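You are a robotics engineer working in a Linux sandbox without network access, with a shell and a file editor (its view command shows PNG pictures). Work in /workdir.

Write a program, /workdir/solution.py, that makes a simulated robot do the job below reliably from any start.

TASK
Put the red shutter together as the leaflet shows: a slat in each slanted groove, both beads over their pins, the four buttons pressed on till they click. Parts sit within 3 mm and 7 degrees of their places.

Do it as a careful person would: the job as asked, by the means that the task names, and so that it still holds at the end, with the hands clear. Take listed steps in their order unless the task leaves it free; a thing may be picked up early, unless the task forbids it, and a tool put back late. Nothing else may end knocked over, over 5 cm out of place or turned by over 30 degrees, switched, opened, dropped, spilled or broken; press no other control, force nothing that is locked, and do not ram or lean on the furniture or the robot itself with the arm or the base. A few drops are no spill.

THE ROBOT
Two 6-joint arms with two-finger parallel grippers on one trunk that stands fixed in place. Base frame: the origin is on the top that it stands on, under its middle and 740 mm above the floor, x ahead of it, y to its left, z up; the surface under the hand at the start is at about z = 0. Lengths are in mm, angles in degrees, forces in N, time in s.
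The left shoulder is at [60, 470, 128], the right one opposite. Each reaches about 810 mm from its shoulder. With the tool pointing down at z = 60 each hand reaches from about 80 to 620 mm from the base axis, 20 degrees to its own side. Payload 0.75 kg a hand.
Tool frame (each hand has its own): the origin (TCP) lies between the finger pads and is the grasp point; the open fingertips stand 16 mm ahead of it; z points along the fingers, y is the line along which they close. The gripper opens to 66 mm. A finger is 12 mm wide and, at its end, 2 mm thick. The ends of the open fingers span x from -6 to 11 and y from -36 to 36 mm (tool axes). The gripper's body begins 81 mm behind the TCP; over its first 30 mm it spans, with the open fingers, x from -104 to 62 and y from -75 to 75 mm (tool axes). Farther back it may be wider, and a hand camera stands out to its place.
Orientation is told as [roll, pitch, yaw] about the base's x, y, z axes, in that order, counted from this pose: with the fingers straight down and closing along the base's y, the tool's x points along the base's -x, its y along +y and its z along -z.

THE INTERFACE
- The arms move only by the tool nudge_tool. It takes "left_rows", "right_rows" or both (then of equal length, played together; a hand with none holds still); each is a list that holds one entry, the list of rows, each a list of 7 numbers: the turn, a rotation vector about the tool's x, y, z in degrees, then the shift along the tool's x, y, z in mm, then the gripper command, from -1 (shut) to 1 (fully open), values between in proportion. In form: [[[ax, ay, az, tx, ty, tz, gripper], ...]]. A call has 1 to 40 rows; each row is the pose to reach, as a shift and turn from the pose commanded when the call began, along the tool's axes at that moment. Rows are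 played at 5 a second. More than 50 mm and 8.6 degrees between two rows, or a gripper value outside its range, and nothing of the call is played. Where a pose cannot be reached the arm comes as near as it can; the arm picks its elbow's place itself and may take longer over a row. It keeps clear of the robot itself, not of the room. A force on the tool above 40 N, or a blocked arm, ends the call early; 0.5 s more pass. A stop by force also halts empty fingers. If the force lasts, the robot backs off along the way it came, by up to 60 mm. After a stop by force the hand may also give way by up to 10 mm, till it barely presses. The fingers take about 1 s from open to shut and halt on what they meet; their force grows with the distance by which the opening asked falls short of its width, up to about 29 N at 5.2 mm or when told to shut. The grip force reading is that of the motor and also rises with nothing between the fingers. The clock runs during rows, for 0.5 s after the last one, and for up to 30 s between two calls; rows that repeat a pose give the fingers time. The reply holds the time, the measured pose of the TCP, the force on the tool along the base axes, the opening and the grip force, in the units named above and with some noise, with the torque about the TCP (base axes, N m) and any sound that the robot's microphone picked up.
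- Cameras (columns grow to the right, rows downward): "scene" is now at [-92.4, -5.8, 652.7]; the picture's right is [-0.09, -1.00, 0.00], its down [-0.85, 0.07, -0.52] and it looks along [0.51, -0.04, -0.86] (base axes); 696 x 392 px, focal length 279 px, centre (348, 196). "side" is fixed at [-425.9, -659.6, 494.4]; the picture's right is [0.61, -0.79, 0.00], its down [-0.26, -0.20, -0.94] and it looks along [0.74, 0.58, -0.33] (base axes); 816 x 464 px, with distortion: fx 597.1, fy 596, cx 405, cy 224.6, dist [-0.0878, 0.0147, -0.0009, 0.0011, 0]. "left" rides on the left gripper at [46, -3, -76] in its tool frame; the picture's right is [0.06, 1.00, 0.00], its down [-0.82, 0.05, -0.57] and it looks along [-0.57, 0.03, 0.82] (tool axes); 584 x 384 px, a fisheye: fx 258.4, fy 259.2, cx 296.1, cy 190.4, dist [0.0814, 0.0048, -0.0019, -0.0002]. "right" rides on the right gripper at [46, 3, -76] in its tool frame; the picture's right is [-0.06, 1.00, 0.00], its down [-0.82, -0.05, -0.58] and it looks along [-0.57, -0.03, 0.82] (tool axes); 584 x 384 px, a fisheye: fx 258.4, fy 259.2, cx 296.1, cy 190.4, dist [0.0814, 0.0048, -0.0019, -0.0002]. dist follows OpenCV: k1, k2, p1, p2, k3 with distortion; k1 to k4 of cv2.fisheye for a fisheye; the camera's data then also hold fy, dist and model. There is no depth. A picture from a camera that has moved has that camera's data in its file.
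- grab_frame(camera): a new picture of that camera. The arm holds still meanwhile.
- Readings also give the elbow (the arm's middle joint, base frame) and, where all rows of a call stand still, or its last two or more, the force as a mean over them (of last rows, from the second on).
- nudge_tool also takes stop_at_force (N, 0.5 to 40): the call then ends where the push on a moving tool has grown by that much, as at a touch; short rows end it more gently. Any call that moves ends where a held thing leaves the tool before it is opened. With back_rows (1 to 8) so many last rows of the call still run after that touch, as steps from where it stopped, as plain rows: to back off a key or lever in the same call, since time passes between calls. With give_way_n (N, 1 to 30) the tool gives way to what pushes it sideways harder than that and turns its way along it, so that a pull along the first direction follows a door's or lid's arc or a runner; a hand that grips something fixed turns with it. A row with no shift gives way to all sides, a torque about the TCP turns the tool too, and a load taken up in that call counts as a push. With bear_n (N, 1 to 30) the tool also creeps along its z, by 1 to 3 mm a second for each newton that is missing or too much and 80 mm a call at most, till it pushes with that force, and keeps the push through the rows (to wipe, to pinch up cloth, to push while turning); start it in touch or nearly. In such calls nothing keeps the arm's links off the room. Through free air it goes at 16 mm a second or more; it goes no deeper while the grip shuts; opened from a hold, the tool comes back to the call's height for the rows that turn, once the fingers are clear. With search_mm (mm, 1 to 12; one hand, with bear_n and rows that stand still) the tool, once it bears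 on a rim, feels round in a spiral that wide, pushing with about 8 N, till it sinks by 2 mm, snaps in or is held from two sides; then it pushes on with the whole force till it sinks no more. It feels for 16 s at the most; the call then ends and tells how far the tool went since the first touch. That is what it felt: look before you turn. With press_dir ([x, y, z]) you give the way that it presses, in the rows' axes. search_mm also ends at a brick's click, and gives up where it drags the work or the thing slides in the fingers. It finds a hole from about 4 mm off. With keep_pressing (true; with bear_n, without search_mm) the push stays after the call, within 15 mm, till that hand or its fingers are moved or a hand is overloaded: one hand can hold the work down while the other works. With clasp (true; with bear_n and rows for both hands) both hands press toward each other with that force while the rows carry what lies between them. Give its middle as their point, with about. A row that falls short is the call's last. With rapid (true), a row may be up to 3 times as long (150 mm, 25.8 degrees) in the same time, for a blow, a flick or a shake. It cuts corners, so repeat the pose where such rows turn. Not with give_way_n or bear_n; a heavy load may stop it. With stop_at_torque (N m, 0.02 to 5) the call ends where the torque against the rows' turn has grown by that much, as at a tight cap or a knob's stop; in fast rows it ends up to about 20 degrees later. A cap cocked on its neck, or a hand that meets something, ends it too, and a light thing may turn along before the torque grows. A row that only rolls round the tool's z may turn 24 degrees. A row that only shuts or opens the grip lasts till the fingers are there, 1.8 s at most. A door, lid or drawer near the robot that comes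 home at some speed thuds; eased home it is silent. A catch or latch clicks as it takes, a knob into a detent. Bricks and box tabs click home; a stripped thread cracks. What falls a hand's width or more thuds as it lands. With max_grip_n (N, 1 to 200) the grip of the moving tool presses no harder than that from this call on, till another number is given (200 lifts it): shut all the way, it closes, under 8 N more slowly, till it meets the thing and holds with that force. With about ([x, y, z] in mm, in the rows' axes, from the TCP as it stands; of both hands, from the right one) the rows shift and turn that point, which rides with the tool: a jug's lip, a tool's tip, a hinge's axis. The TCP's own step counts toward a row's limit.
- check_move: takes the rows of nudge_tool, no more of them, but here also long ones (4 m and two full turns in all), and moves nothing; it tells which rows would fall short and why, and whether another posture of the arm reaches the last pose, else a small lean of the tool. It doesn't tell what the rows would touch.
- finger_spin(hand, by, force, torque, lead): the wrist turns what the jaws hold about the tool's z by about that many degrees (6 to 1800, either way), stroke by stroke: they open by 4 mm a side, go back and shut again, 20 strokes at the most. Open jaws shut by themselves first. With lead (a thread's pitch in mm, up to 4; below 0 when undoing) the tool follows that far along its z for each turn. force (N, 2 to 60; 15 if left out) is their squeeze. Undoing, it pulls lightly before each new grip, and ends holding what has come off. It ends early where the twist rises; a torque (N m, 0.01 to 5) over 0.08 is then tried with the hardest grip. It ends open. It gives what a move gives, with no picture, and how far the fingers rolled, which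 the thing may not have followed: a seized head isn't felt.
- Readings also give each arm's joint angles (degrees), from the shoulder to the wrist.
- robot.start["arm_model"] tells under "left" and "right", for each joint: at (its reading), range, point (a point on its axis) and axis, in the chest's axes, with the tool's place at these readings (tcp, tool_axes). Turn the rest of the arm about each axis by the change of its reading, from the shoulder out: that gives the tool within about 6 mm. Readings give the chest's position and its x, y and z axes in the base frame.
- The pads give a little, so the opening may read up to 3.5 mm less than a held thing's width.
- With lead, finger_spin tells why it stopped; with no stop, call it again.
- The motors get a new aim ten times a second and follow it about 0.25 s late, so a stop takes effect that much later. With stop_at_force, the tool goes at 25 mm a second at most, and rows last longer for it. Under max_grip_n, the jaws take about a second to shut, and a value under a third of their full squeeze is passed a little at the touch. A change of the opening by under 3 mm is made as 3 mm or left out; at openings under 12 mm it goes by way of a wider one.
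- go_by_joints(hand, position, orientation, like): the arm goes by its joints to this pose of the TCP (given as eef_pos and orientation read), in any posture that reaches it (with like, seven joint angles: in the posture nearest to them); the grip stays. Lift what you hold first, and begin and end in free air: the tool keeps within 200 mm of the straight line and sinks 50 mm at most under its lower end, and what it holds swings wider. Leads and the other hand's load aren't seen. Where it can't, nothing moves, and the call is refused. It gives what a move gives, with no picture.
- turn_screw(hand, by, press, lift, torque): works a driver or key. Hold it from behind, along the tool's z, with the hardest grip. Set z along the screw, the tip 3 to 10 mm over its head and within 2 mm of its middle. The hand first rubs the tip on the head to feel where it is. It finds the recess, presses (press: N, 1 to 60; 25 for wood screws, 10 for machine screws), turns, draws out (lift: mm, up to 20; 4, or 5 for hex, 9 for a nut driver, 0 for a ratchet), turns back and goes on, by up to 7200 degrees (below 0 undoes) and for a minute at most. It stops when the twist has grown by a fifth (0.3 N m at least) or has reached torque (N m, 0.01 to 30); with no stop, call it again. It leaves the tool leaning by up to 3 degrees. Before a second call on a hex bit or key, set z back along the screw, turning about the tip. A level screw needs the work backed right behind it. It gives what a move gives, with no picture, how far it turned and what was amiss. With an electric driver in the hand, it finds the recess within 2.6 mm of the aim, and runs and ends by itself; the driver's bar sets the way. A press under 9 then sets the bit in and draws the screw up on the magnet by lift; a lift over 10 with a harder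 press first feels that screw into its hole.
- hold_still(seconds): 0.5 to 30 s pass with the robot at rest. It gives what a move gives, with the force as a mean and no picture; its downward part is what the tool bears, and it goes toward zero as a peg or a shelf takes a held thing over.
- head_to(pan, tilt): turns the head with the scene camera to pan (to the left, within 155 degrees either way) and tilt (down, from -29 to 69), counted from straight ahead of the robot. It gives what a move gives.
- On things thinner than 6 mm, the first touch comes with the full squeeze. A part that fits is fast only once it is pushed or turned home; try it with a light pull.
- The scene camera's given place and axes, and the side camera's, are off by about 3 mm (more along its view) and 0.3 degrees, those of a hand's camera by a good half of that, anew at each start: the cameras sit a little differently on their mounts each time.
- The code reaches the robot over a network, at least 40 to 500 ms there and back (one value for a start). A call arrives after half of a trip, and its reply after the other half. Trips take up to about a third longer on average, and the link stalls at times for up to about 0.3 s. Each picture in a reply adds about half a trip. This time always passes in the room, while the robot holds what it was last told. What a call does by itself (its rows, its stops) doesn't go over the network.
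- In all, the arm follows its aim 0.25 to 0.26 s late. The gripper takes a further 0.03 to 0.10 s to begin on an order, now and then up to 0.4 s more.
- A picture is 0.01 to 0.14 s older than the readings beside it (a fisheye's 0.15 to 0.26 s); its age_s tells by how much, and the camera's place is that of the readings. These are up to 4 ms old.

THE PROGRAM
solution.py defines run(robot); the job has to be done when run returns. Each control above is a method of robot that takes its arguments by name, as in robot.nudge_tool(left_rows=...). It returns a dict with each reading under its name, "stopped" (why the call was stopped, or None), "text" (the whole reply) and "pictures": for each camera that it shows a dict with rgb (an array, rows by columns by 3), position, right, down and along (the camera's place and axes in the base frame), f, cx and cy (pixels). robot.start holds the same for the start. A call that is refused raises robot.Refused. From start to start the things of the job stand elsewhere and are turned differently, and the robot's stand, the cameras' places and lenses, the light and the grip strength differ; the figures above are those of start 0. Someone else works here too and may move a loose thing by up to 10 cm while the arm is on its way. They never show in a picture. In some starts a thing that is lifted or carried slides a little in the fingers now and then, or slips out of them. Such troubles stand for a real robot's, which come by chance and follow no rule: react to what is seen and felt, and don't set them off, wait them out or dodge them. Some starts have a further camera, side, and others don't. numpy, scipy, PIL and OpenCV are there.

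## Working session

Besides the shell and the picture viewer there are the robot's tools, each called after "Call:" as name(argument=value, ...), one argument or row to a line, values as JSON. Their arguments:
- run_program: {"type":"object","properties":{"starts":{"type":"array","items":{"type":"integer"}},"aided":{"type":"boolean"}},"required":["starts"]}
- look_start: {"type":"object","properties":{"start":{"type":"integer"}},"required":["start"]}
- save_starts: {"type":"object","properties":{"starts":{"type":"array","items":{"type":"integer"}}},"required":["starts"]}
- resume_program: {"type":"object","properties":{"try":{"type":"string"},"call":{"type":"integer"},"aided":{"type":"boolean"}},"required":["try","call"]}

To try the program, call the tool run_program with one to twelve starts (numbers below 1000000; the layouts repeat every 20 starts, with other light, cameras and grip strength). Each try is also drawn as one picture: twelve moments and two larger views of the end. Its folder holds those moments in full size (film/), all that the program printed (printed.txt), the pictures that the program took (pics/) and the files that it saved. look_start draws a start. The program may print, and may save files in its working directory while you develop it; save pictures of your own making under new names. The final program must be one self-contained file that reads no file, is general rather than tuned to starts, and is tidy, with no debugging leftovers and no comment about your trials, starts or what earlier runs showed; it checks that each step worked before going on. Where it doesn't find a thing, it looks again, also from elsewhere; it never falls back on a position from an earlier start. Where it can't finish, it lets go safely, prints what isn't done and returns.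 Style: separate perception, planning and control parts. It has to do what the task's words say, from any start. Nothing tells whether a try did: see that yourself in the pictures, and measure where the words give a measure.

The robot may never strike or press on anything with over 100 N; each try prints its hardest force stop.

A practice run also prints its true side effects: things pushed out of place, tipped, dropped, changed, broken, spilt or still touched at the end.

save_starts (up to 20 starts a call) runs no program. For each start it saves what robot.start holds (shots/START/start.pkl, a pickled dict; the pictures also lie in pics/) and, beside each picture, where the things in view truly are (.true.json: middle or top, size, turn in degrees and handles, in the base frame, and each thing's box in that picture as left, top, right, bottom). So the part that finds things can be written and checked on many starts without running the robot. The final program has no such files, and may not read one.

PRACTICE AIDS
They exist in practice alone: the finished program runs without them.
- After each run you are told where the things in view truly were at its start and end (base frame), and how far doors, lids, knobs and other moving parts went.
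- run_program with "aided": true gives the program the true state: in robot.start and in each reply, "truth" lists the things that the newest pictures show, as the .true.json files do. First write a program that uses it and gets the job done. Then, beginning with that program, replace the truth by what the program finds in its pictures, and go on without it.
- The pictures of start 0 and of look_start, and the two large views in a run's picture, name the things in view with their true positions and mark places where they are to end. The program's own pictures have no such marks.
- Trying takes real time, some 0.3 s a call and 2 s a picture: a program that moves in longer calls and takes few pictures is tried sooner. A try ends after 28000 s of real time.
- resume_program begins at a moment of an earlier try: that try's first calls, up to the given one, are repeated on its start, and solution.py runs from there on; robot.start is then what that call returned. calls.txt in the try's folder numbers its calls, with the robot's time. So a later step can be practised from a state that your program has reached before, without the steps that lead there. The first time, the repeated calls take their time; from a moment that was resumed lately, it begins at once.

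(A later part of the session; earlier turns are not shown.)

Call:
run_program(
  starts=[172,173,174,175,176,177,178,179,180,181,183,184],
)

```text
start 172: the program ran to its end; ended at 1020 s after 470 calls; force stops 0; side effects: none; picture: runs/062_start172/film.png
truly, at the start (base frame, mm): shutter slat middle [283.0, 305.0, 24.0], turned -106.0 degrees; shutter slat middle [288.0, 271.0, 24.0], turned -90.0 degrees; shutter slat middle [292.0, 238.0, 24.0], turned -106.0 degrees; shutter slat middle [297.0, 204.0, 24.0], turned -90.0 degrees; shutter slat middle [301.0, 170.0, 24.0], turned -90.0 degrees; shutter slat middle [353.0, -362.0, 24.0], turned -63.0 degrees; shutter slat middle [374.0, -389.0, 24.0], turned -63.0 degrees; shutter slat middle [395.0, -415.0, 24.0], turned -63.0 degrees; shutter slat middle [416.0, -442.0, 24.0], turned -63.0 degrees; cover bead middle [205.0, -125.0, 17.0], turned -92.0 degrees; cover bead middle [254.0, -127.0, 17.0], turned -92.0 degrees; wooden button middle [461.0, 287.0, 8.0], turned -34.0 degrees; wooden button middle [263.0, 403.0, 8.0], turned 146.0 degrees; wooden button middle [192.0, -338.0, 8.0], turned -102.0 degrees; wooden button middle [119.0, -261.0, 8.0], turned -2.0 degrees; red shutter frame middle [390.0, -80.0, 40.0], turned -90.0 degrees
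truly, at the end (base frame, mm): shutter slat middle [390.0, -89.0, 32.0], turned -90.0 degrees; shutter slat middle [390.0, -56.0, 32.0], turned -90.0 degrees; shutter slat middle [389.0, 10.0, 32.0], turned -90.0 degrees; shutter slat middle [389.0, -23.0, 32.0], turned -90.0 degrees; shutter slat middle [389.0, 76.0, 32.0], turned -90.0 degrees; shutter slat middle [390.0, -155.0, 32.0], turned 90.0 degrees; shutter slat middle [390.0, -122.0, 32.0], turned 90.0 degrees; shutter slat middle [389.0, -188.0, 32.0], turned 90.0 degrees; shutter slat middle [389.0, 43.0, 32.0], turned 90.0 degrees; cover bead middle [304.0, -80.0, 56.0], turned -90.0 degrees; cover bead middle [476.0, -80.0, 56.0], turned -90.0 degrees; wooden button middle [476.0, 50.0, 68.0], turned -59.0 degrees; wooden button middle [304.0, 50.0, 68.0], turned 103.0 degrees; wooden button middle [304.0, -210.0, 68.0], turned -111.0 degrees; wooden button middle [476.0, -210.0, 68.0], turned -40.0 degrees; slat comb middle [385.0, -402.0, 9.0], turned -52.0 degrees
Setback: a slat missed its seat.

start 173: the program ran to its end; ended at 1006 s after 472 calls; force stops 0; side effects: none; picture: runs/062_start173/film.png
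truly, at the start (base frame, mm): shutter slat middle [316.0, 356.0, 24.0], turned -90.0 degrees; shutter slat middle [314.0, 322.0, 24.0], turned -90.0 degrees; shutter slat middle [312.0, 288.0, 24.0], turned -90.0 degrees; shutter slat middle [310.0, 255.0, 24.0], turned -90.0 degrees; shutter slat middle [308.0, 221.0, 24.0], turned -90.0 degrees; shutter slat middle [466.0, -320.0, 24.0], turned -90.0 degrees; shutter slat middle [463.0, -354.0, 24.0], turned -90.0 degrees; shutter slat middle [461.0, -388.0, 24.0], turned -90.0 degrees; shutter slat middle [458.0, -422.0, 24.0], turned -90.0 degrees; cover bead middle [187.0, -88.0, 17.0], turned -97.0 degrees; cover bead middle [236.0, -94.0, 17.0], turned -97.0 degrees; wooden button middle [186.0, 282.0, 8.0], turned 161.0 degrees; wooden button middle [291.0, 452.0, 8.0], turned -151.0 degrees; wooden button middle [253.0, -312.0, 8.0], turned -169.0 degrees; wooden button middle [115.0, -365.0, 8.0], turned 146.0 degrees; red shutter frame middle [390.0, -30.0, 40.0], turned -90.0 degrees
truly, at the end (base frame, mm): shutter slat middle [390.0, -6.0, 32.0], turned -90.0 degrees; shutter slat middle [390.0, 27.0, 32.0], turned -90.0 degrees; shutter slat middle [390.0, 93.0, 32.0], turned -90.0 degrees; shutter slat middle [390.0, 60.0, 32.0], turned -90.0 degrees; shutter slat middle [390.0, 126.0, 32.0], turned -90.0 degrees; shutter slat middle [390.0, -39.0, 32.0], turned 90.0 degrees; shutter slat middle [390.0, -72.0, 32.0], turned 90.0 degrees; shutter slat middle [391.0, -105.0, 32.0], turned 90.0 degrees; shutter slat middle [390.0, -138.0, 32.0], turned 90.0 degrees; cover bead middle [304.0, -30.0, 56.0], turned -90.0 degrees; cover bead middle [476.0, -30.0, 56.0], turned -90.0 degrees; wooden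 button middle [304.0, 100.0, 68.0], turned 160.0 degrees; wooden button middle [476.0, 101.0, 68.0], turned 162.0 degrees; wooden button middle [477.0, -159.0, 68.0], turned -167.0 degrees; wooden button middle [305.0, -160.0, 68.0], turned 125.0 degrees; slat comb middle [312.0, 288.0, 9.0], turned -94.0 degrees

start 174: the program ran to its end; ended at 1153 s after 493 calls; force stops 0; side effects: none; picture: runs/062_start174/film.png
truly, at the start (base frame, mm): shutter slat middle [270.0, 445.0, 24.0], turned -90.0 degrees; shutter slat middle [267.0, 411.0, 24.0], turned -90.0 degrees; shutter slat middle [264.0, 377.0, 24.0], turned -90.0 degrees; shutter slat middle [261.0, 343.0, 24.0], turned -90.0 degrees; shutter slat middle [258.0, 309.0, 24.0], turned -90.0 degrees; shutter slat middle [381.0, -246.0, 24.0], turned -90.0 degrees; shutter slat middle [378.0, -280.0, 24.0], turned -90.0 degrees; shutter slat middle [374.0, -314.0, 24.0], turned -90.0 degrees; shutter slat middle [370.0, -348.0, 24.0], turned -90.0 degrees; cover bead middle [190.0, 82.0, 17.0], turned -94.0 degrees; cover bead middle [239.0, 78.0, 17.0], turned -94.0 degrees; wooden button middle [431.0, 422.0, 8.0], turned 52.0 degrees; wooden button middle [102.0, 230.0, 8.0], turned -30.0 degrees; wooden button middle [258.0, -399.0, 8.0], turned 2.0 degrees; wooden button middle [250.0, -177.0, 8.0], turned 177.0 degrees; slat comb middle [376.0, -297.0, 9.0], turned -96.0 degrees
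truly, at the end (base frame, mm): shutter slat middle [390.0, -22.0, 32.0], turned -90.0 degrees; shutter slat middle [390.0, 11.0, 32.0], turned -90.0 degrees; shutter slat middle [389.0, 43.0, 32.0], turned -90.0 degrees; shutter slat middle [390.0, 109.0, 32.0], turned -90.0 degrees; shutter slat middle [390.0, 77.0, 32.0], turned -90.0 degrees; shutter slat middle [390.0, 143.0, 32.0], turned 90.0 degrees; shutter slat middle [390.0, 175.0, 32.0], turned -90.0 degrees; shutter slat middle [390.0, -55.0, 32.0], turned 90.0 degrees; shutter slat middle [390.0, -88.0, 32.0], turned 90.0 degrees; cover bead middle [304.0, 19.0, 56.0], turned -90.0 degrees; cover bead middle [475.0, 20.0, 56.0], turned -90.0 degrees; wooden button middle [476.0, 150.0, 68.0], turned 13.0 degrees; wooden button middle [304.0, 150.0, 68.0], turned -9.0 degrees; wooden button middle [304.0, -110.0, 68.0], turned 41.0 degrees; wooden button middle [476.0, -110.0, 68.0], turned 177.0 degrees; slat comb middle [264.0, 374.0, 9.0], turned -95.0 degrees
Setback: a slat is not in the fingers.
Setback: a slat is out of reach.

start 175: the program ran to its end; ended at 1012 s after 455 calls; force stops 0; side effects: none; picture: runs/062_start175/film.png
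truly, at the start (base frame, mm): shutter slat middle [302.0, 303.0, 24.0], turned -90.0 degrees; shutter slat middle [299.0, 270.0, 24.0], turned -90.0 degrees; shutter slat middle [296.0, 236.0, 24.0], turned -90.0 degrees; shutter slat middle [293.0, 202.0, 24.0], turned -90.0 degrees; shutter slat middle [290.0, 168.0, 24.0], turned -90.0 degrees; shutter slat middle [428.0, -365.0, 24.0], turned 0.0 degrees; shutter slat middle [430.0, -399.0, 24.0], turned 0.0 degrees; shutter slat middle [433.0, -433.0, 24.0], turned 0.0 degrees; shutter slat middle [436.0, -467.0, 24.0], turned 0.0 degrees; cover bead middle [157.0, -99.0, 17.0], turned -95.0 degrees; cover bead middle [206.0, -103.0, 17.0], turned -95.0 degrees; wooden button middle [330.0, 392.0, 8.0], turned -113.0 degrees; wooden button middle [243.0, 411.0, 8.0], turned 36.0 degrees; wooden button middle [253.0, -540.0, 8.0], turned 108.0 degrees; wooden button middle [271.0, -334.0, 8.0], turned 141.0 degrees; red shutter frame middle [390.0, -80.0, 40.0], turned -90.0 degrees
truly, at the end (base frame, mm): shutter slat middle [390.0, -56.0, 32.0], turned -90.0 degrees; shutter slat middle [390.0, -23.0, 32.0], turned -90.0 degrees; shutter slat middle [390.0, 10.0, 32.0], turned -90.0 degrees; shutter slat middle [391.0, 43.0, 32.0], turned -90.0 degrees; shutter slat middle [390.0, 76.0, 32.0], turned -90.0 degrees; shutter slat middle [390.0, -89.0, 32.0], turned 90.0 degrees; shutter slat middle [390.0, -122.0, 32.0], turned 90.0 degrees; shutter slat middle [390.0, -155.0, 32.0], turned 90.0 degrees; shutter slat middle [390.0, -188.0, 32.0], turned 90.0 degrees; cover bead middle [305.0, -80.0, 56.0], turned -90.0 degrees; cover bead middle [476.0, -80.0, 56.0], turned -90.0 degrees; wooden button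 middle [476.0, 50.0, 68.0], turned -172.0 degrees; wooden button middle [304.0, 50.0, 68.0], turned 3.0 degrees; wooden button middle [304.0, -210.0, 68.0], turned 168.0 degrees; wooden button middle [476.0, -210.0, 68.0], turned 144.0 degrees; slat comb middle [432.0, -416.0, 9.0], turned -86.0 degrees

start 176: the program ran to its end; ended at 1127 s after 495 calls; force stops 0; side effects: none; picture: runs/062_start176/film.png
truly, at the start (base frame, mm): shutter slat middle [451.0, 407.0, 24.0], turned -90.0 degrees; shutter slat middle [450.0, 374.0, 24.0], turned -90.0 degrees; shutter slat middle [450.0, 340.0, 24.0], turned -90.0 degrees; shutter slat middle [449.0, 306.0, 24.0], turned -90.0 degrees; shutter slat middle [449.0, 272.0, 24.0], turned -90.0 degrees; shutter slat middle [356.0, -237.0, 24.0], turned -90.0 degrees; shutter slat middle [353.0, -271.0, 24.0], turned -90.0 degrees; shutter slat middle [351.0, -305.0, 24.0], turned -90.0 degrees; shutter slat middle [348.0, -339.0, 24.0], turned -90.0 degrees; cover bead middle [156.0, -26.0, 17.0], turned -85.0 degrees; cover bead middle [205.0, -22.0, 17.0], turned -85.0 degrees; wooden button middle [140.0, 206.0, 8.0], turned -92.0 degrees; wooden button middle [264.0, 454.0, 8.0], turned -168.0 degrees; wooden button middle [460.0, -400.0, 8.0], turned -31.0 degrees; wooden button middle [125.0, -303.0, 8.0], turned 171.0 degrees; red shutter frame middle [390.0, 20.0, 40.0], turned -90.0 degrees
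truly, at the end (base frame, mm): shutter slat middle [391.0, 45.0, 32.0], turned -90.0 degrees; shutter slat middle [390.0, 78.0, 32.0], turned -90.0 degrees; shutter slat middle [390.0, 111.0, 32.0], turned -90.0 degrees; shutter slat middle [390.0, 144.0, 32.0], turned 90.0 degrees; shutter slat middle [391.0, 177.0, 32.0], turned 90.0 degrees; shutter slat middle [390.0, -21.0, 32.0], turned 90.0 degrees; shutter slat middle [390.0, -54.0, 32.0], turned 90.0 degrees; shutter slat middle [390.0, 12.0, 32.0], turned 90.0 degrees; shutter slat middle [390.0, -87.0, 32.0], turned 90.0 degrees; cover bead middle [304.0, 22.0, 56.0], turned -90.0 degrees; cover bead middle [476.0, 21.0, 56.0], turned -90.0 degrees; wooden button middle [304.0, 151.0, 68.0], turned -80.0 degrees; wooden button middle [476.0, 151.0, 68.0], turned 160.0 degrees; wooden button middle [304.0, -109.0, 68.0], turned 29.0 degrees; wooden button middle [476.0, -109.0, 68.0], turned 152.0 degrees; slat comb middle [352.0, -287.0, 9.0], turned -94.0 degrees
Setback: a slat is not in the fingers.
Setback: a slat had to be pushed home.
Setback: a slat missed its seat.
Setback: a button missed its seat.

start 177: the program ran to its end; ended at 1259 s after 502 calls; force stops 0; side effects: none; picture: runs/062_start177/film.png
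truly, at the start (base frame, mm): shutter slat middle [464.0, 342.0, 24.0], turned 0.0 degrees; shutter slat middle [470.0, 308.0, 24.0], turned 0.0 degrees; shutter slat middle [476.0, 275.0, 24.0], turned 0.0 degrees; shutter slat middle [482.0, 242.0, 24.0], turned 0.0 degrees; shutter slat middle [489.0, 208.0, 24.0], turned 0.0 degrees; shutter slat middle [465.0, -379.0, 24.0], turned 0.0 degrees; shutter slat middle [446.0, -407.0, 24.0], turned 0.0 degrees; shutter slat middle [426.0, -435.0, 24.0], turned 0.0 degrees; shutter slat middle [407.0, -463.0, 24.0], turned 0.0 degrees; cover bead middle [169.0, -106.0, 17.0], turned -91.0 degrees; cover bead middle [218.0, -107.0, 17.0], turned -91.0 degrees; wooden button middle [249.0, 100.0, 8.0], turned -165.0 degrees; wooden button middle [283.0, 404.0, 8.0], turned 144.0 degrees; wooden button middle [192.0, -313.0, 8.0], turned -161.0 degrees; wooden button middle [247.0, -401.0, 8.0], turned 91.0 degrees; red shutter frame middle [390.0, -80.0, 40.0], turned -90.0 degrees
truly, at the end (base frame, mm): shutter slat middle [390.0, -57.0, 32.0], turned -90.0 degrees; shutter slat middle [390.0, -24.0, 32.0], turned -90.0 degrees; shutter slat middle [390.0, 9.0, 32.0], turned 90.0 degrees; shutter slat middle [391.0, 75.0, 32.0], turned -90.0 degrees; shutter slat middle [390.0, 42.0, 32.0], turned -90.0 degrees; shutter slat middle [390.0, -123.0, 32.0], turned 90.0 degrees; shutter slat middle [390.0, -90.0, 32.0], turned 90.0 degrees; shutter slat middle [390.0, -156.0, 32.0], turned 90.0 degrees; shutter slat middle [390.0, -189.0, 32.0], turned 90.0 degrees; cover bead middle [304.0, -80.0, 56.0], turned -90.0 degrees; cover bead middle [476.0, -81.0, 56.0], turned -90.0 degrees; wooden button middle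 [476.0, 49.0, 68.0], turned -164.0 degrees; wooden button middle [304.0, 49.0, 68.0], turned 100.0 degrees; wooden button middle [476.0, -211.0, 68.0], turned -161.0 degrees; wooden button middle [304.0, -211.0, 68.0], turned 107.0 degrees; slat comb middle [435.0, -421.0, 9.0], turned -126.0 degrees
Setback: a slat is not in the fingers.
Setback: a slat missed its seat.
Setback: a slat is not seen by the hand that is to take it.
Setback: a slat is not seen by the hand that is to take it.
Setback: a button did not click.

start 178: the program ran to its end; ended at 1134 s after 530 calls; force stops 0; side effects: none; picture: runs/062_start178/film.png
truly, at the start (base frame, mm): shutter slat middle [381.0, 301.0, 24.0], turned -90.0 degrees; shutter slat middle [375.0, 268.0, 24.0], turned -90.0 degrees; shutter slat middle [370.0, 234.0, 24.0], turned -90.0 degrees; shutter slat middle [364.0, 201.0, 24.0], turned -90.0 degrees; shutter slat middle [358.0, 167.0, 24.0], turned -90.0 degrees; shutter slat middle [489.0, -355.0, 24.0], turned -90.0 degrees; shutter slat middle [491.0, -389.0, 24.0], turned -90.0 degrees; shutter slat middle [493.0, -423.0, 24.0], turned -90.0 degrees; shutter slat middle [496.0, -457.0, 24.0], turned -90.0 degrees; cover bead middle [205.0, -110.0, 17.0], turned -92.0 degrees; cover bead middle [254.0, -111.0, 17.0], turned -92.0 degrees; wooden button middle [153.0, 160.0, 8.0], turned -87.0 degrees; wooden button middle [191.0, 388.0, 8.0], turned 74.0 degrees; wooden button middle [291.0, -430.0, 8.0], turned -86.0 degrees; wooden button middle [246.0, -470.0, 8.0], turned 137.0 degrees; red shutter frame middle [390.0, -80.0, 40.0], turned -90.0 degrees
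truly, at the end (base frame, mm): shutter slat middle [390.0, 76.0, 32.0], turned -90.0 degrees; shutter slat middle [390.0, -56.0, 32.0], turned -90.0 degrees; shutter slat middle [390.0, -23.0, 32.0], turned -90.0 degrees; shutter slat middle [390.0, 10.0, 32.0], turned -90.0 degrees; shutter slat middle [390.0, 43.0, 32.0], turned -90.0 degrees; shutter slat middle [390.0, -89.0, 32.0], turned 90.0 degrees; shutter slat middle [390.0, -122.0, 32.0], turned 90.0 degrees; shutter slat middle [389.0, -188.0, 32.0], turned 90.0 degrees; shutter slat middle [390.0, -155.0, 32.0], turned 90.0 degrees; cover bead middle [303.0, -80.0, 56.0], turned -90.0 degrees; cover bead middle [476.0, -80.0, 56.0], turned -90.0 degrees; wooden button middle [305.0, 51.0, 68.0], turned -68.0 degrees; wooden button middle [477.0, 50.0, 68.0], turned -67.0 degrees; wooden button middle [475.0, -210.0, 68.0], turned -28.0 degrees; wooden button middle [303.0, -209.0, 68.0], turned -178.0 degrees; slat comb middle [492.0, -406.0, 9.0], turned -87.0 degrees
Setback: a slat is not in the fingers.
Setback: a slat is not in the fingers.
Setback: a slat missed its seat.
Setback: a slat missed its seat.
Setback: a button was not gripped.

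start 179: the program ran to its end; ended at 907 s after 439 calls; force stops 0; side effects: none; picture: runs/062_start179/film.png
truly, at the start (base frame, mm): shutter slat middle [309.0, 403.0, 24.0], turned -127.0 degrees; shutter slat middle [328.0, 376.0, 24.0], turned -127.0 degrees; shutter slat middle [348.0, 348.0, 24.0], turned -127.0 degrees; shutter slat middle [368.0, 320.0, 24.0], turned -127.0 degrees; shutter slat middle [388.0, 292.0, 24.0], turned -127.0 degrees; shutter slat middle [239.0, -266.0, 24.0], turned -90.0 degrees; shutter slat middle [250.0, -298.0, 24.0], turned -90.0 degrees; shutter slat middle [260.0, -330.0, 24.0], turned -90.0 degrees; shutter slat middle [271.0, -363.0, 24.0], turned -90.0 degrees; cover bead middle [190.0, -22.0, 17.0], turned -91.0 degrees; cover bead middle [239.0, -22.0, 17.0], turned -91.0 degrees; wooden button middle [78.0, 219.0, 8.0], turned 90.0 degrees; wooden button middle [190.0, 254.0, 8.0], turned 77.0 degrees; wooden button middle [88.0, -90.0, 8.0], turned -64.0 degrees; wooden button middle [440.0, -281.0, 8.0], turned 27.0 degrees; slat comb middle [255.0, -314.0, 9.0], turned -72.0 degrees
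truly, at the end (base frame, mm): shutter slat middle [390.0, 44.0, 32.0], turned -90.0 degrees; shutter slat middle [390.0, 77.0, 32.0], turned -90.0 degrees; shutter slat middle [390.0, 110.0, 32.0], turned -90.0 degrees; shutter slat middle [390.0, 142.0, 32.0], turned 90.0 degrees; shutter slat middle [390.0, 176.0, 32.0], turned 90.0 degrees; shutter slat middle [390.0, 10.0, 32.0], turned 90.0 degrees; shutter slat middle [390.0, -22.0, 32.0], turned 90.0 degrees; shutter slat middle [390.0, -56.0, 32.0], turned 90.0 degrees; shutter slat middle [389.0, -88.0, 32.0], turned 90.0 degrees; cover bead middle [303.0, 20.0, 56.0], turned -90.0 degrees; cover bead middle [475.0, 21.0, 56.0], turned -90.0 degrees; wooden button middle [304.0, 150.0, 68.0], turned 109.0 degrees; wooden button middle [476.0, 150.0, 68.0], turned 96.0 degrees; wooden button middle [476.0, -110.0, 68.0], turned -113.0 degrees; wooden button middle [304.0, -110.0, 68.0], turned 67.0 degrees; slat comb middle [347.0, 349.0, 9.0], turned -55.0 degrees

start 180: the program ran to its end; ended at 1017 s after 429 calls; force stops 0; side effects: none; picture: runs/062_start180/film.png
truly, at the start (base frame, mm): shutter slat middle [424.0, 436.0, 24.0], turned -90.0 degrees; shutter slat middle [417.0, 403.0, 24.0], turned -90.0 degrees; shutter slat middle [409.0, 370.0, 24.0], turned -90.0 degrees; shutter slat middle [402.0, 337.0, 24.0], turned -90.0 degrees; shutter slat middle [394.0, 304.0, 24.0], turned -90.0 degrees; shutter slat middle [385.0, -241.0, 24.0], turned -90.0 degrees; shutter slat middle [397.0, -272.0, 24.0], turned -90.0 degrees; shutter slat middle [409.0, -304.0, 24.0], turned -90.0 degrees; shutter slat middle [421.0, -336.0, 24.0], turned -90.0 degrees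; cover bead middle [194.0, 43.0, 17.0], turned -90.0 degrees; cover bead middle [243.0, 43.0, 17.0], turned -90.0 degrees; wooden button middle [138.0, 19.0, 8.0], turned -72.0 degrees; wooden button middle [197.0, 277.0, 8.0], turned 110.0 degrees; wooden button middle [83.0, -58.0, 8.0], turned -146.0 degrees; wooden button middle [138.0, -336.0, 8.0], turned -172.0 degrees; red shutter frame middle [390.0, 20.0, 40.0], turned -90.0 degrees
truly, at the end (base frame, mm): shutter slat middle [389.0, 77.0, 32.0], turned -90.0 degrees; shutter slat middle [389.0, 44.0, 32.0], turned -90.0 degrees; shutter slat middle [389.0, 175.0, 32.0], turned 90.0 degrees; shutter slat middle [389.0, 143.0, 32.0], turned 90.0 degrees; shutter slat middle [389.0, 110.0, 32.0], turned -90.0 degrees; shutter slat middle [390.0, 11.0, 32.0], turned 90.0 degrees; shutter slat middle [390.0, -23.0, 32.0], turned 90.0 degrees; shutter slat middle [390.0, -88.0, 32.0], turned 90.0 degrees; shutter slat middle [390.0, -55.0, 32.0], turned 90.0 degrees; cover bead middle [303.0, 19.0, 56.0], turned -90.0 degrees; cover bead middle [475.0, 21.0, 56.0], turned -90.0 degrees; wooden button middle [476.0, -110.0, 68.0], turned -112.0 degrees; wooden button middle [304.0, 150.0, 68.0], turned 108.0 degrees; wooden button middle [476.0, 150.0, 68.0], turned -120.0 degrees; wooden button middle [304.0, -110.0, 68.0], turned 170.0 degrees; slat comb middle [409.0, 370.0, 9.0], turned -103.0 degrees

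start 181: the program ran to its end; ended at 1130 s after 470 calls; force stops 0; side effects: none; picture: runs/062_start181/film.png
truly, at the start (base frame, mm): shutter slat middle [350.0, 309.0, 24.0], turned -90.0 degrees; shutter slat middle [361.0, 277.0, 24.0], turned -90.0 degrees; shutter slat middle [372.0, 245.0, 24.0], turned -90.0 degrees; shutter slat middle [383.0, 213.0, 24.0], turned -90.0 degrees; shutter slat middle [394.0, 181.0, 24.0], turned -90.0 degrees; shutter slat middle [334.0, -348.0, 24.0], turned -90.0 degrees; shutter slat middle [331.0, -382.0, 24.0], turned -90.0 degrees; shutter slat middle [327.0, -416.0, 24.0], turned -90.0 degrees; shutter slat middle [324.0, -450.0, 24.0], turned -90.0 degrees; cover bead middle [204.0, -100.0, 17.0], turned -92.0 degrees; cover bead middle [253.0, -101.0, 17.0], turned -92.0 degrees; wooden button middle [188.0, 369.0, 8.0], turned 33.0 degrees; wooden button middle [98.0, -47.0, 8.0], turned -123.0 degrees; wooden button middle [71.0, -302.0, 8.0], turned 179.0 degrees; wooden button middle [191.0, -504.0, 8.0], turned -10.0 degrees; red shutter frame middle [390.0, -80.0, 40.0], turned -90.0 degrees
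truly, at the end (base frame, mm): shutter slat middle [389.0, -55.0, 32.0], turned -90.0 degrees; shutter slat middle [389.0, 77.0, 32.0], turned -90.0 degrees; shutter slat middle [389.0, 11.0, 32.0], turned -90.0 degrees; shutter slat middle [389.0, 44.0, 32.0], turned -90.0 degrees; shutter slat middle [389.0, -22.0, 32.0], turned -90.0 degrees; shutter slat middle [389.0, -88.0, 32.0], turned 90.0 degrees; shutter slat middle [389.0, -121.0, 32.0], turned 90.0 degrees; shutter slat middle [390.0, -154.0, 32.0], turned 90.0 degrees; shutter slat middle [389.0, -187.0, 32.0], turned 90.0 degrees; cover bead middle [303.0, -79.0, 56.0], turned -90.0 degrees; cover bead middle [475.0, -80.0, 56.0], turned -90.0 degrees; wooden button middle [476.0, 51.0, 68.0], turned -108.0 degrees; wooden button middle [304.0, 51.0, 68.0], turned -128.0 degrees; wooden button middle [476.0, -209.0, 68.0], turned 114.0 degrees; wooden button middle [304.0, -209.0, 68.0], turned 50.0 degrees; slat comb middle [329.0, -399.0, 9.0], turned -96.0 degrees
Setback: a slat missed its seat.

start 183: the program ran to its end; ended at 1093 s after 448 calls; force stops 0; side effects: none; picture: runs/062_start183/film.png
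truly, at the start (base frame, mm): shutter slat middle [363.0, 351.0, 24.0], turned -90.0 degrees; shutter slat middle [373.0, 318.0, 24.0], turned -90.0 degrees; shutter slat middle [383.0, 285.0, 24.0], turned -90.0 degrees; shutter slat middle [392.0, 253.0, 24.0], turned -90.0 degrees; shutter slat middle [402.0, 220.0, 24.0], turned -90.0 degrees; shutter slat middle [379.0, -362.0, 24.0], turned -90.0 degrees; shutter slat middle [364.0, -393.0, 24.0], turned -90.0 degrees; shutter slat middle [348.0, -423.0, 24.0], turned -90.0 degrees; shutter slat middle [333.0, -453.0, 24.0], turned -90.0 degrees; cover bead middle [179.0, -95.0, 17.0], turned -92.0 degrees; cover bead middle [228.0, -97.0, 17.0], turned -92.0 degrees; wooden button middle [185.0, 156.0, 8.0], turned 116.0 degrees; wooden button middle [121.0, 32.0, 8.0], turned 6.0 degrees; wooden button middle [183.0, -450.0, 8.0], turned 130.0 degrees; wooden button middle [115.0, -169.0, 8.0], turned -137.0 degrees; red shutter frame middle [390.0, -80.0, 40.0], turned -90.0 degrees
truly, at the end (base frame, mm): shutter slat middle [389.0, -55.0, 32.0], turned -90.0 degrees; shutter slat middle [389.0, -22.0, 32.0], turned -90.0 degrees; shutter slat middle [390.0, 44.0, 32.0], turned -90.0 degrees; shutter slat middle [390.0, 77.0, 32.0], turned -90.0 degrees; shutter slat middle [390.0, 11.0, 32.0], turned -90.0 degrees; shutter slat middle [389.0, -88.0, 32.0], turned 90.0 degrees; shutter slat middle [389.0, -121.0, 32.0], turned 90.0 degrees; shutter slat middle [389.0, -154.0, 32.0], turned 90.0 degrees; shutter slat middle [389.0, -187.0, 32.0], turned 90.0 degrees; cover bead middle [303.0, -79.0, 56.0], turned -90.0 degrees; cover bead middle [475.0, -79.0, 56.0], turned -90.0 degrees; wooden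 button middle [304.0, 51.0, 68.0], turned 115.0 degrees; wooden button middle [476.0, 51.0, 68.0], turned 45.0 degrees; wooden button middle [303.0, -209.0, 68.0], turned 170.0 degrees; wooden button middle [475.0, -209.0, 68.0], turned -177.0 degrees; slat comb middle [356.0, -408.0, 9.0], turned -117.0 degrees

start 184: the program ran to its end; ended at 1005 s after 470 calls; force stops 1, the hardest at 40 N; side effects: none; picture: runs/062_start184/film.png
truly, at the start (base frame, mm): shutter slat middle [457.0, 327.0, 24.0], turned 0.0 degrees; shutter slat middle [451.0, 294.0, 24.0], turned 0.0 degrees; shutter slat middle [444.0, 260.0, 24.0], turned 0.0 degrees; shutter slat middle [438.0, 227.0, 24.0], turned 0.0 degrees; shutter slat middle [432.0, 194.0, 24.0], turned 0.0 degrees; shutter slat middle [446.0, -349.0, 24.0], turned -90.0 degrees; shutter slat middle [446.0, -383.0, 24.0], turned -90.0 degrees; shutter slat middle [446.0, -417.0, 24.0], turned -90.0 degrees; shutter slat middle [446.0, -451.0, 24.0], turned -90.0 degrees; cover bead middle [198.0, -80.0, 17.0], turned -90.0 degrees; cover bead middle [248.0, -80.0, 17.0], turned -90.0 degrees; wooden button middle [115.0, 49.0, 8.0], turned -111.0 degrees; wooden button middle [159.0, -32.0, 8.0], turned -88.0 degrees; wooden button middle [249.0, -345.0, 8.0], turned 58.0 degrees; wooden button middle [317.0, -383.0, 8.0], turned 171.0 degrees; red shutter frame middle [390.0, -80.0, 40.0], turned -90.0 degrees
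truly, at the end (base frame, mm): shutter slat middle [390.0, 76.0, 32.0], turned -90.0 degrees; shutter slat middle [389.0, -56.0, 32.0], turned -90.0 degrees; shutter slat middle [389.0, 10.0, 32.0], turned -90.0 degrees; shutter slat middle [389.0, -23.0, 32.0], turned -90.0 degrees; shutter slat middle [389.0, 43.0, 32.0], turned -90.0 degrees; shutter slat middle [389.0, -89.0, 32.0], turned 90.0 degrees; shutter slat middle [389.0, -122.0, 32.0], turned 90.0 degrees; shutter slat middle [390.0, -155.0, 32.0], turned 90.0 degrees; shutter slat middle [390.0, -188.0, 32.0], turned 90.0 degrees; cover bead middle [303.0, -79.0, 56.0], turned -90.0 degrees; cover bead middle [475.0, -80.0, 56.0], turned -90.0 degrees; wooden button middle [476.0, -209.0, 68.0], turned -118.0 degrees; wooden button middle [475.0, 51.0, 68.0], turned -126.0 degrees; wooden button middle [303.0, 50.0, 68.0], turned 125.0 degrees; wooden button middle [304.0, -210.0, 68.0], turned -162.0 degrees; slat comb middle [446.0, -402.0, 9.0], turned -90.0 degrees
Setback: a slat is not in the fingers.
Setback: a button is not where it was.
```

```bash
cd /workdir && cmp solution.py runs/062_start184/solution.py && echo same-as-tried; cat runs/062_start*/printed.txt | sort | uniq -c | sort -rn; grep -c "not in the fingers" runs/062_start*/printed.txt; grep -v -E "(nudge_tool|grab_frame)$" runs/062_start184/calls.txt
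```

```text
same-as-tried
      6 Setback: a slat missed its seat.
      6 Setback: a slat is not in the fingers.
      2 Setback: a slat is not seen by the hand that is to take it.
      1 Setback: a slat is out of reach.
      1 Setback: a slat had to be pushed home.
      1 Setback: a button was not gripped.
      1 Setback: a button missed its seat.
      1 Setback: a button is not where it was.
      1 Setback: a button did not click.
runs/062_start172/printed.txt:0
runs/062_start173/printed.txt:0
runs/062_start174/printed.txt:1
runs/062_start175/printed.txt:0
runs/062_start176/printed.txt:1
runs/062_start177/printed.txt:1
runs/062_start178/printed.txt:2
runs/062_start179/printed.txt:0
runs/062_start180/printed.txt:0
runs/062_start181/printed.txt:0
runs/062_start183/printed.txt:0
runs/062_start184/printed.txt:1
1 1.6 s head_to
2 2.4 s go_by_joints
4 6.7 s go_by_joints
233 511.2 s go_by_joints
469 1000.2 s go_by_joints
```

View /workdir/runs/062_start184/film.png

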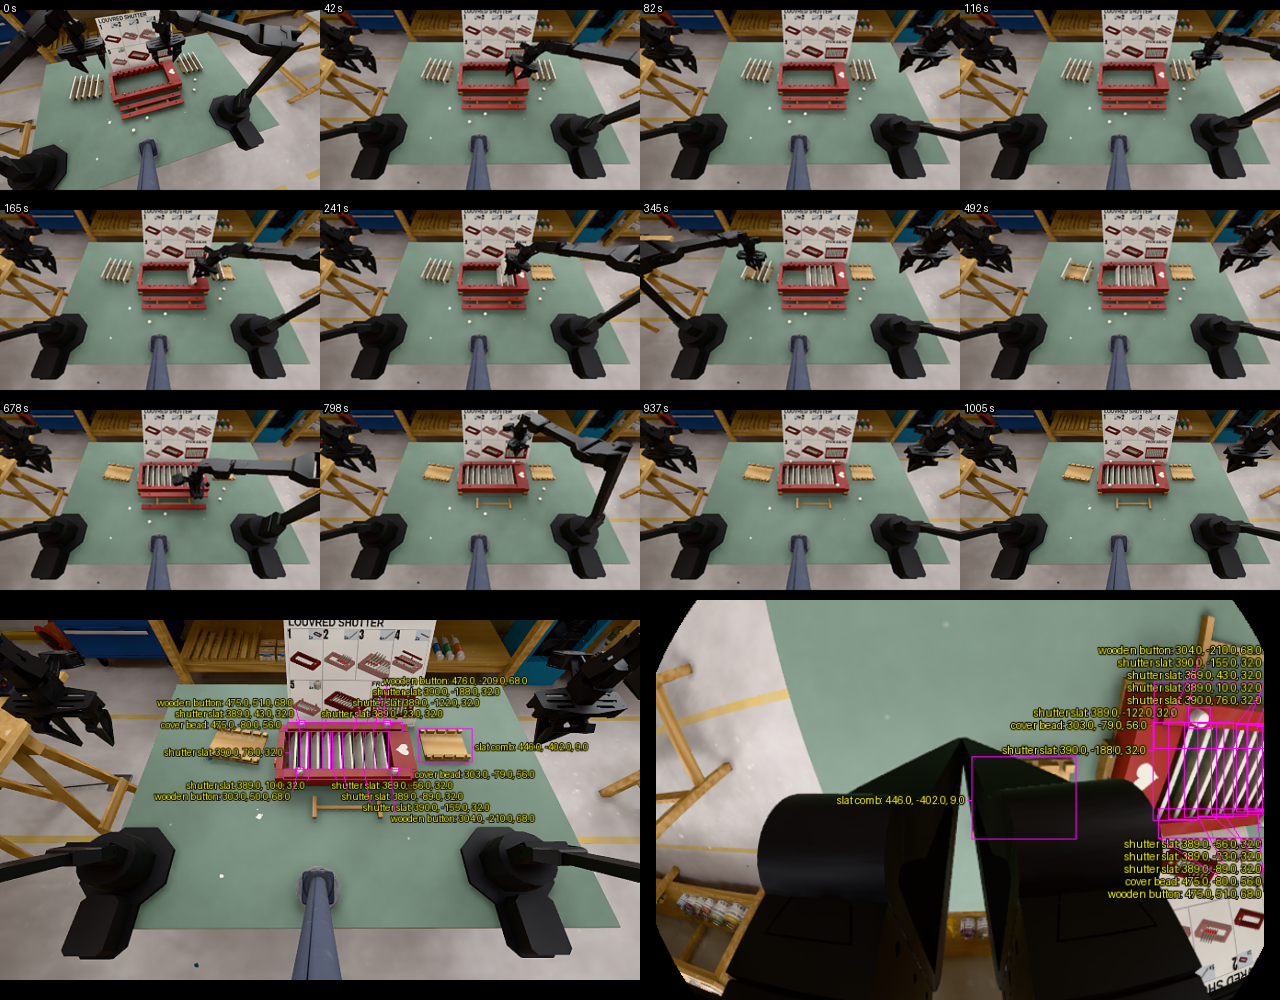

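View /workdir/runs/062_start177/film.png

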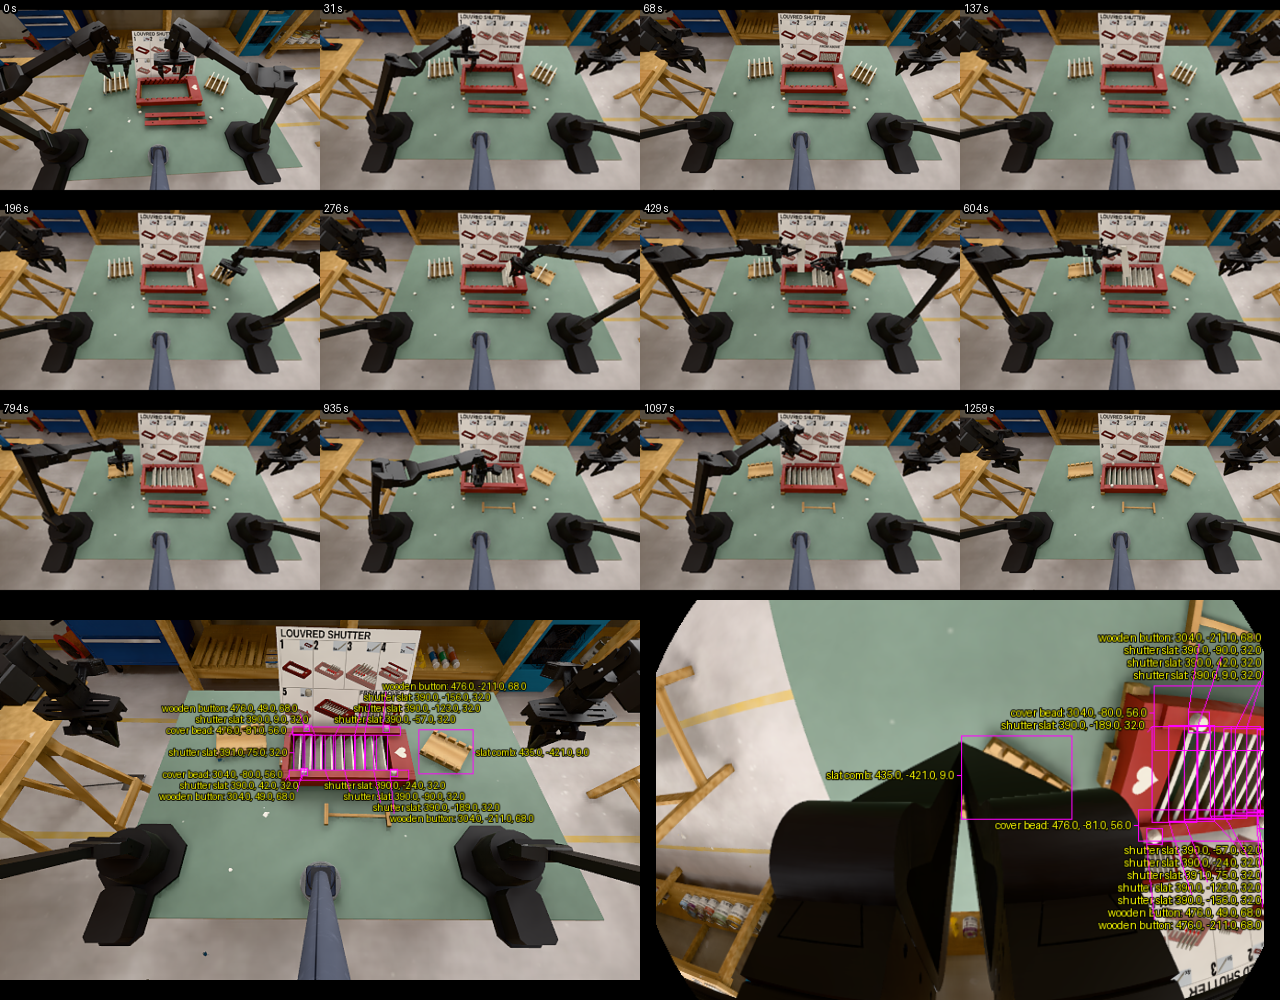

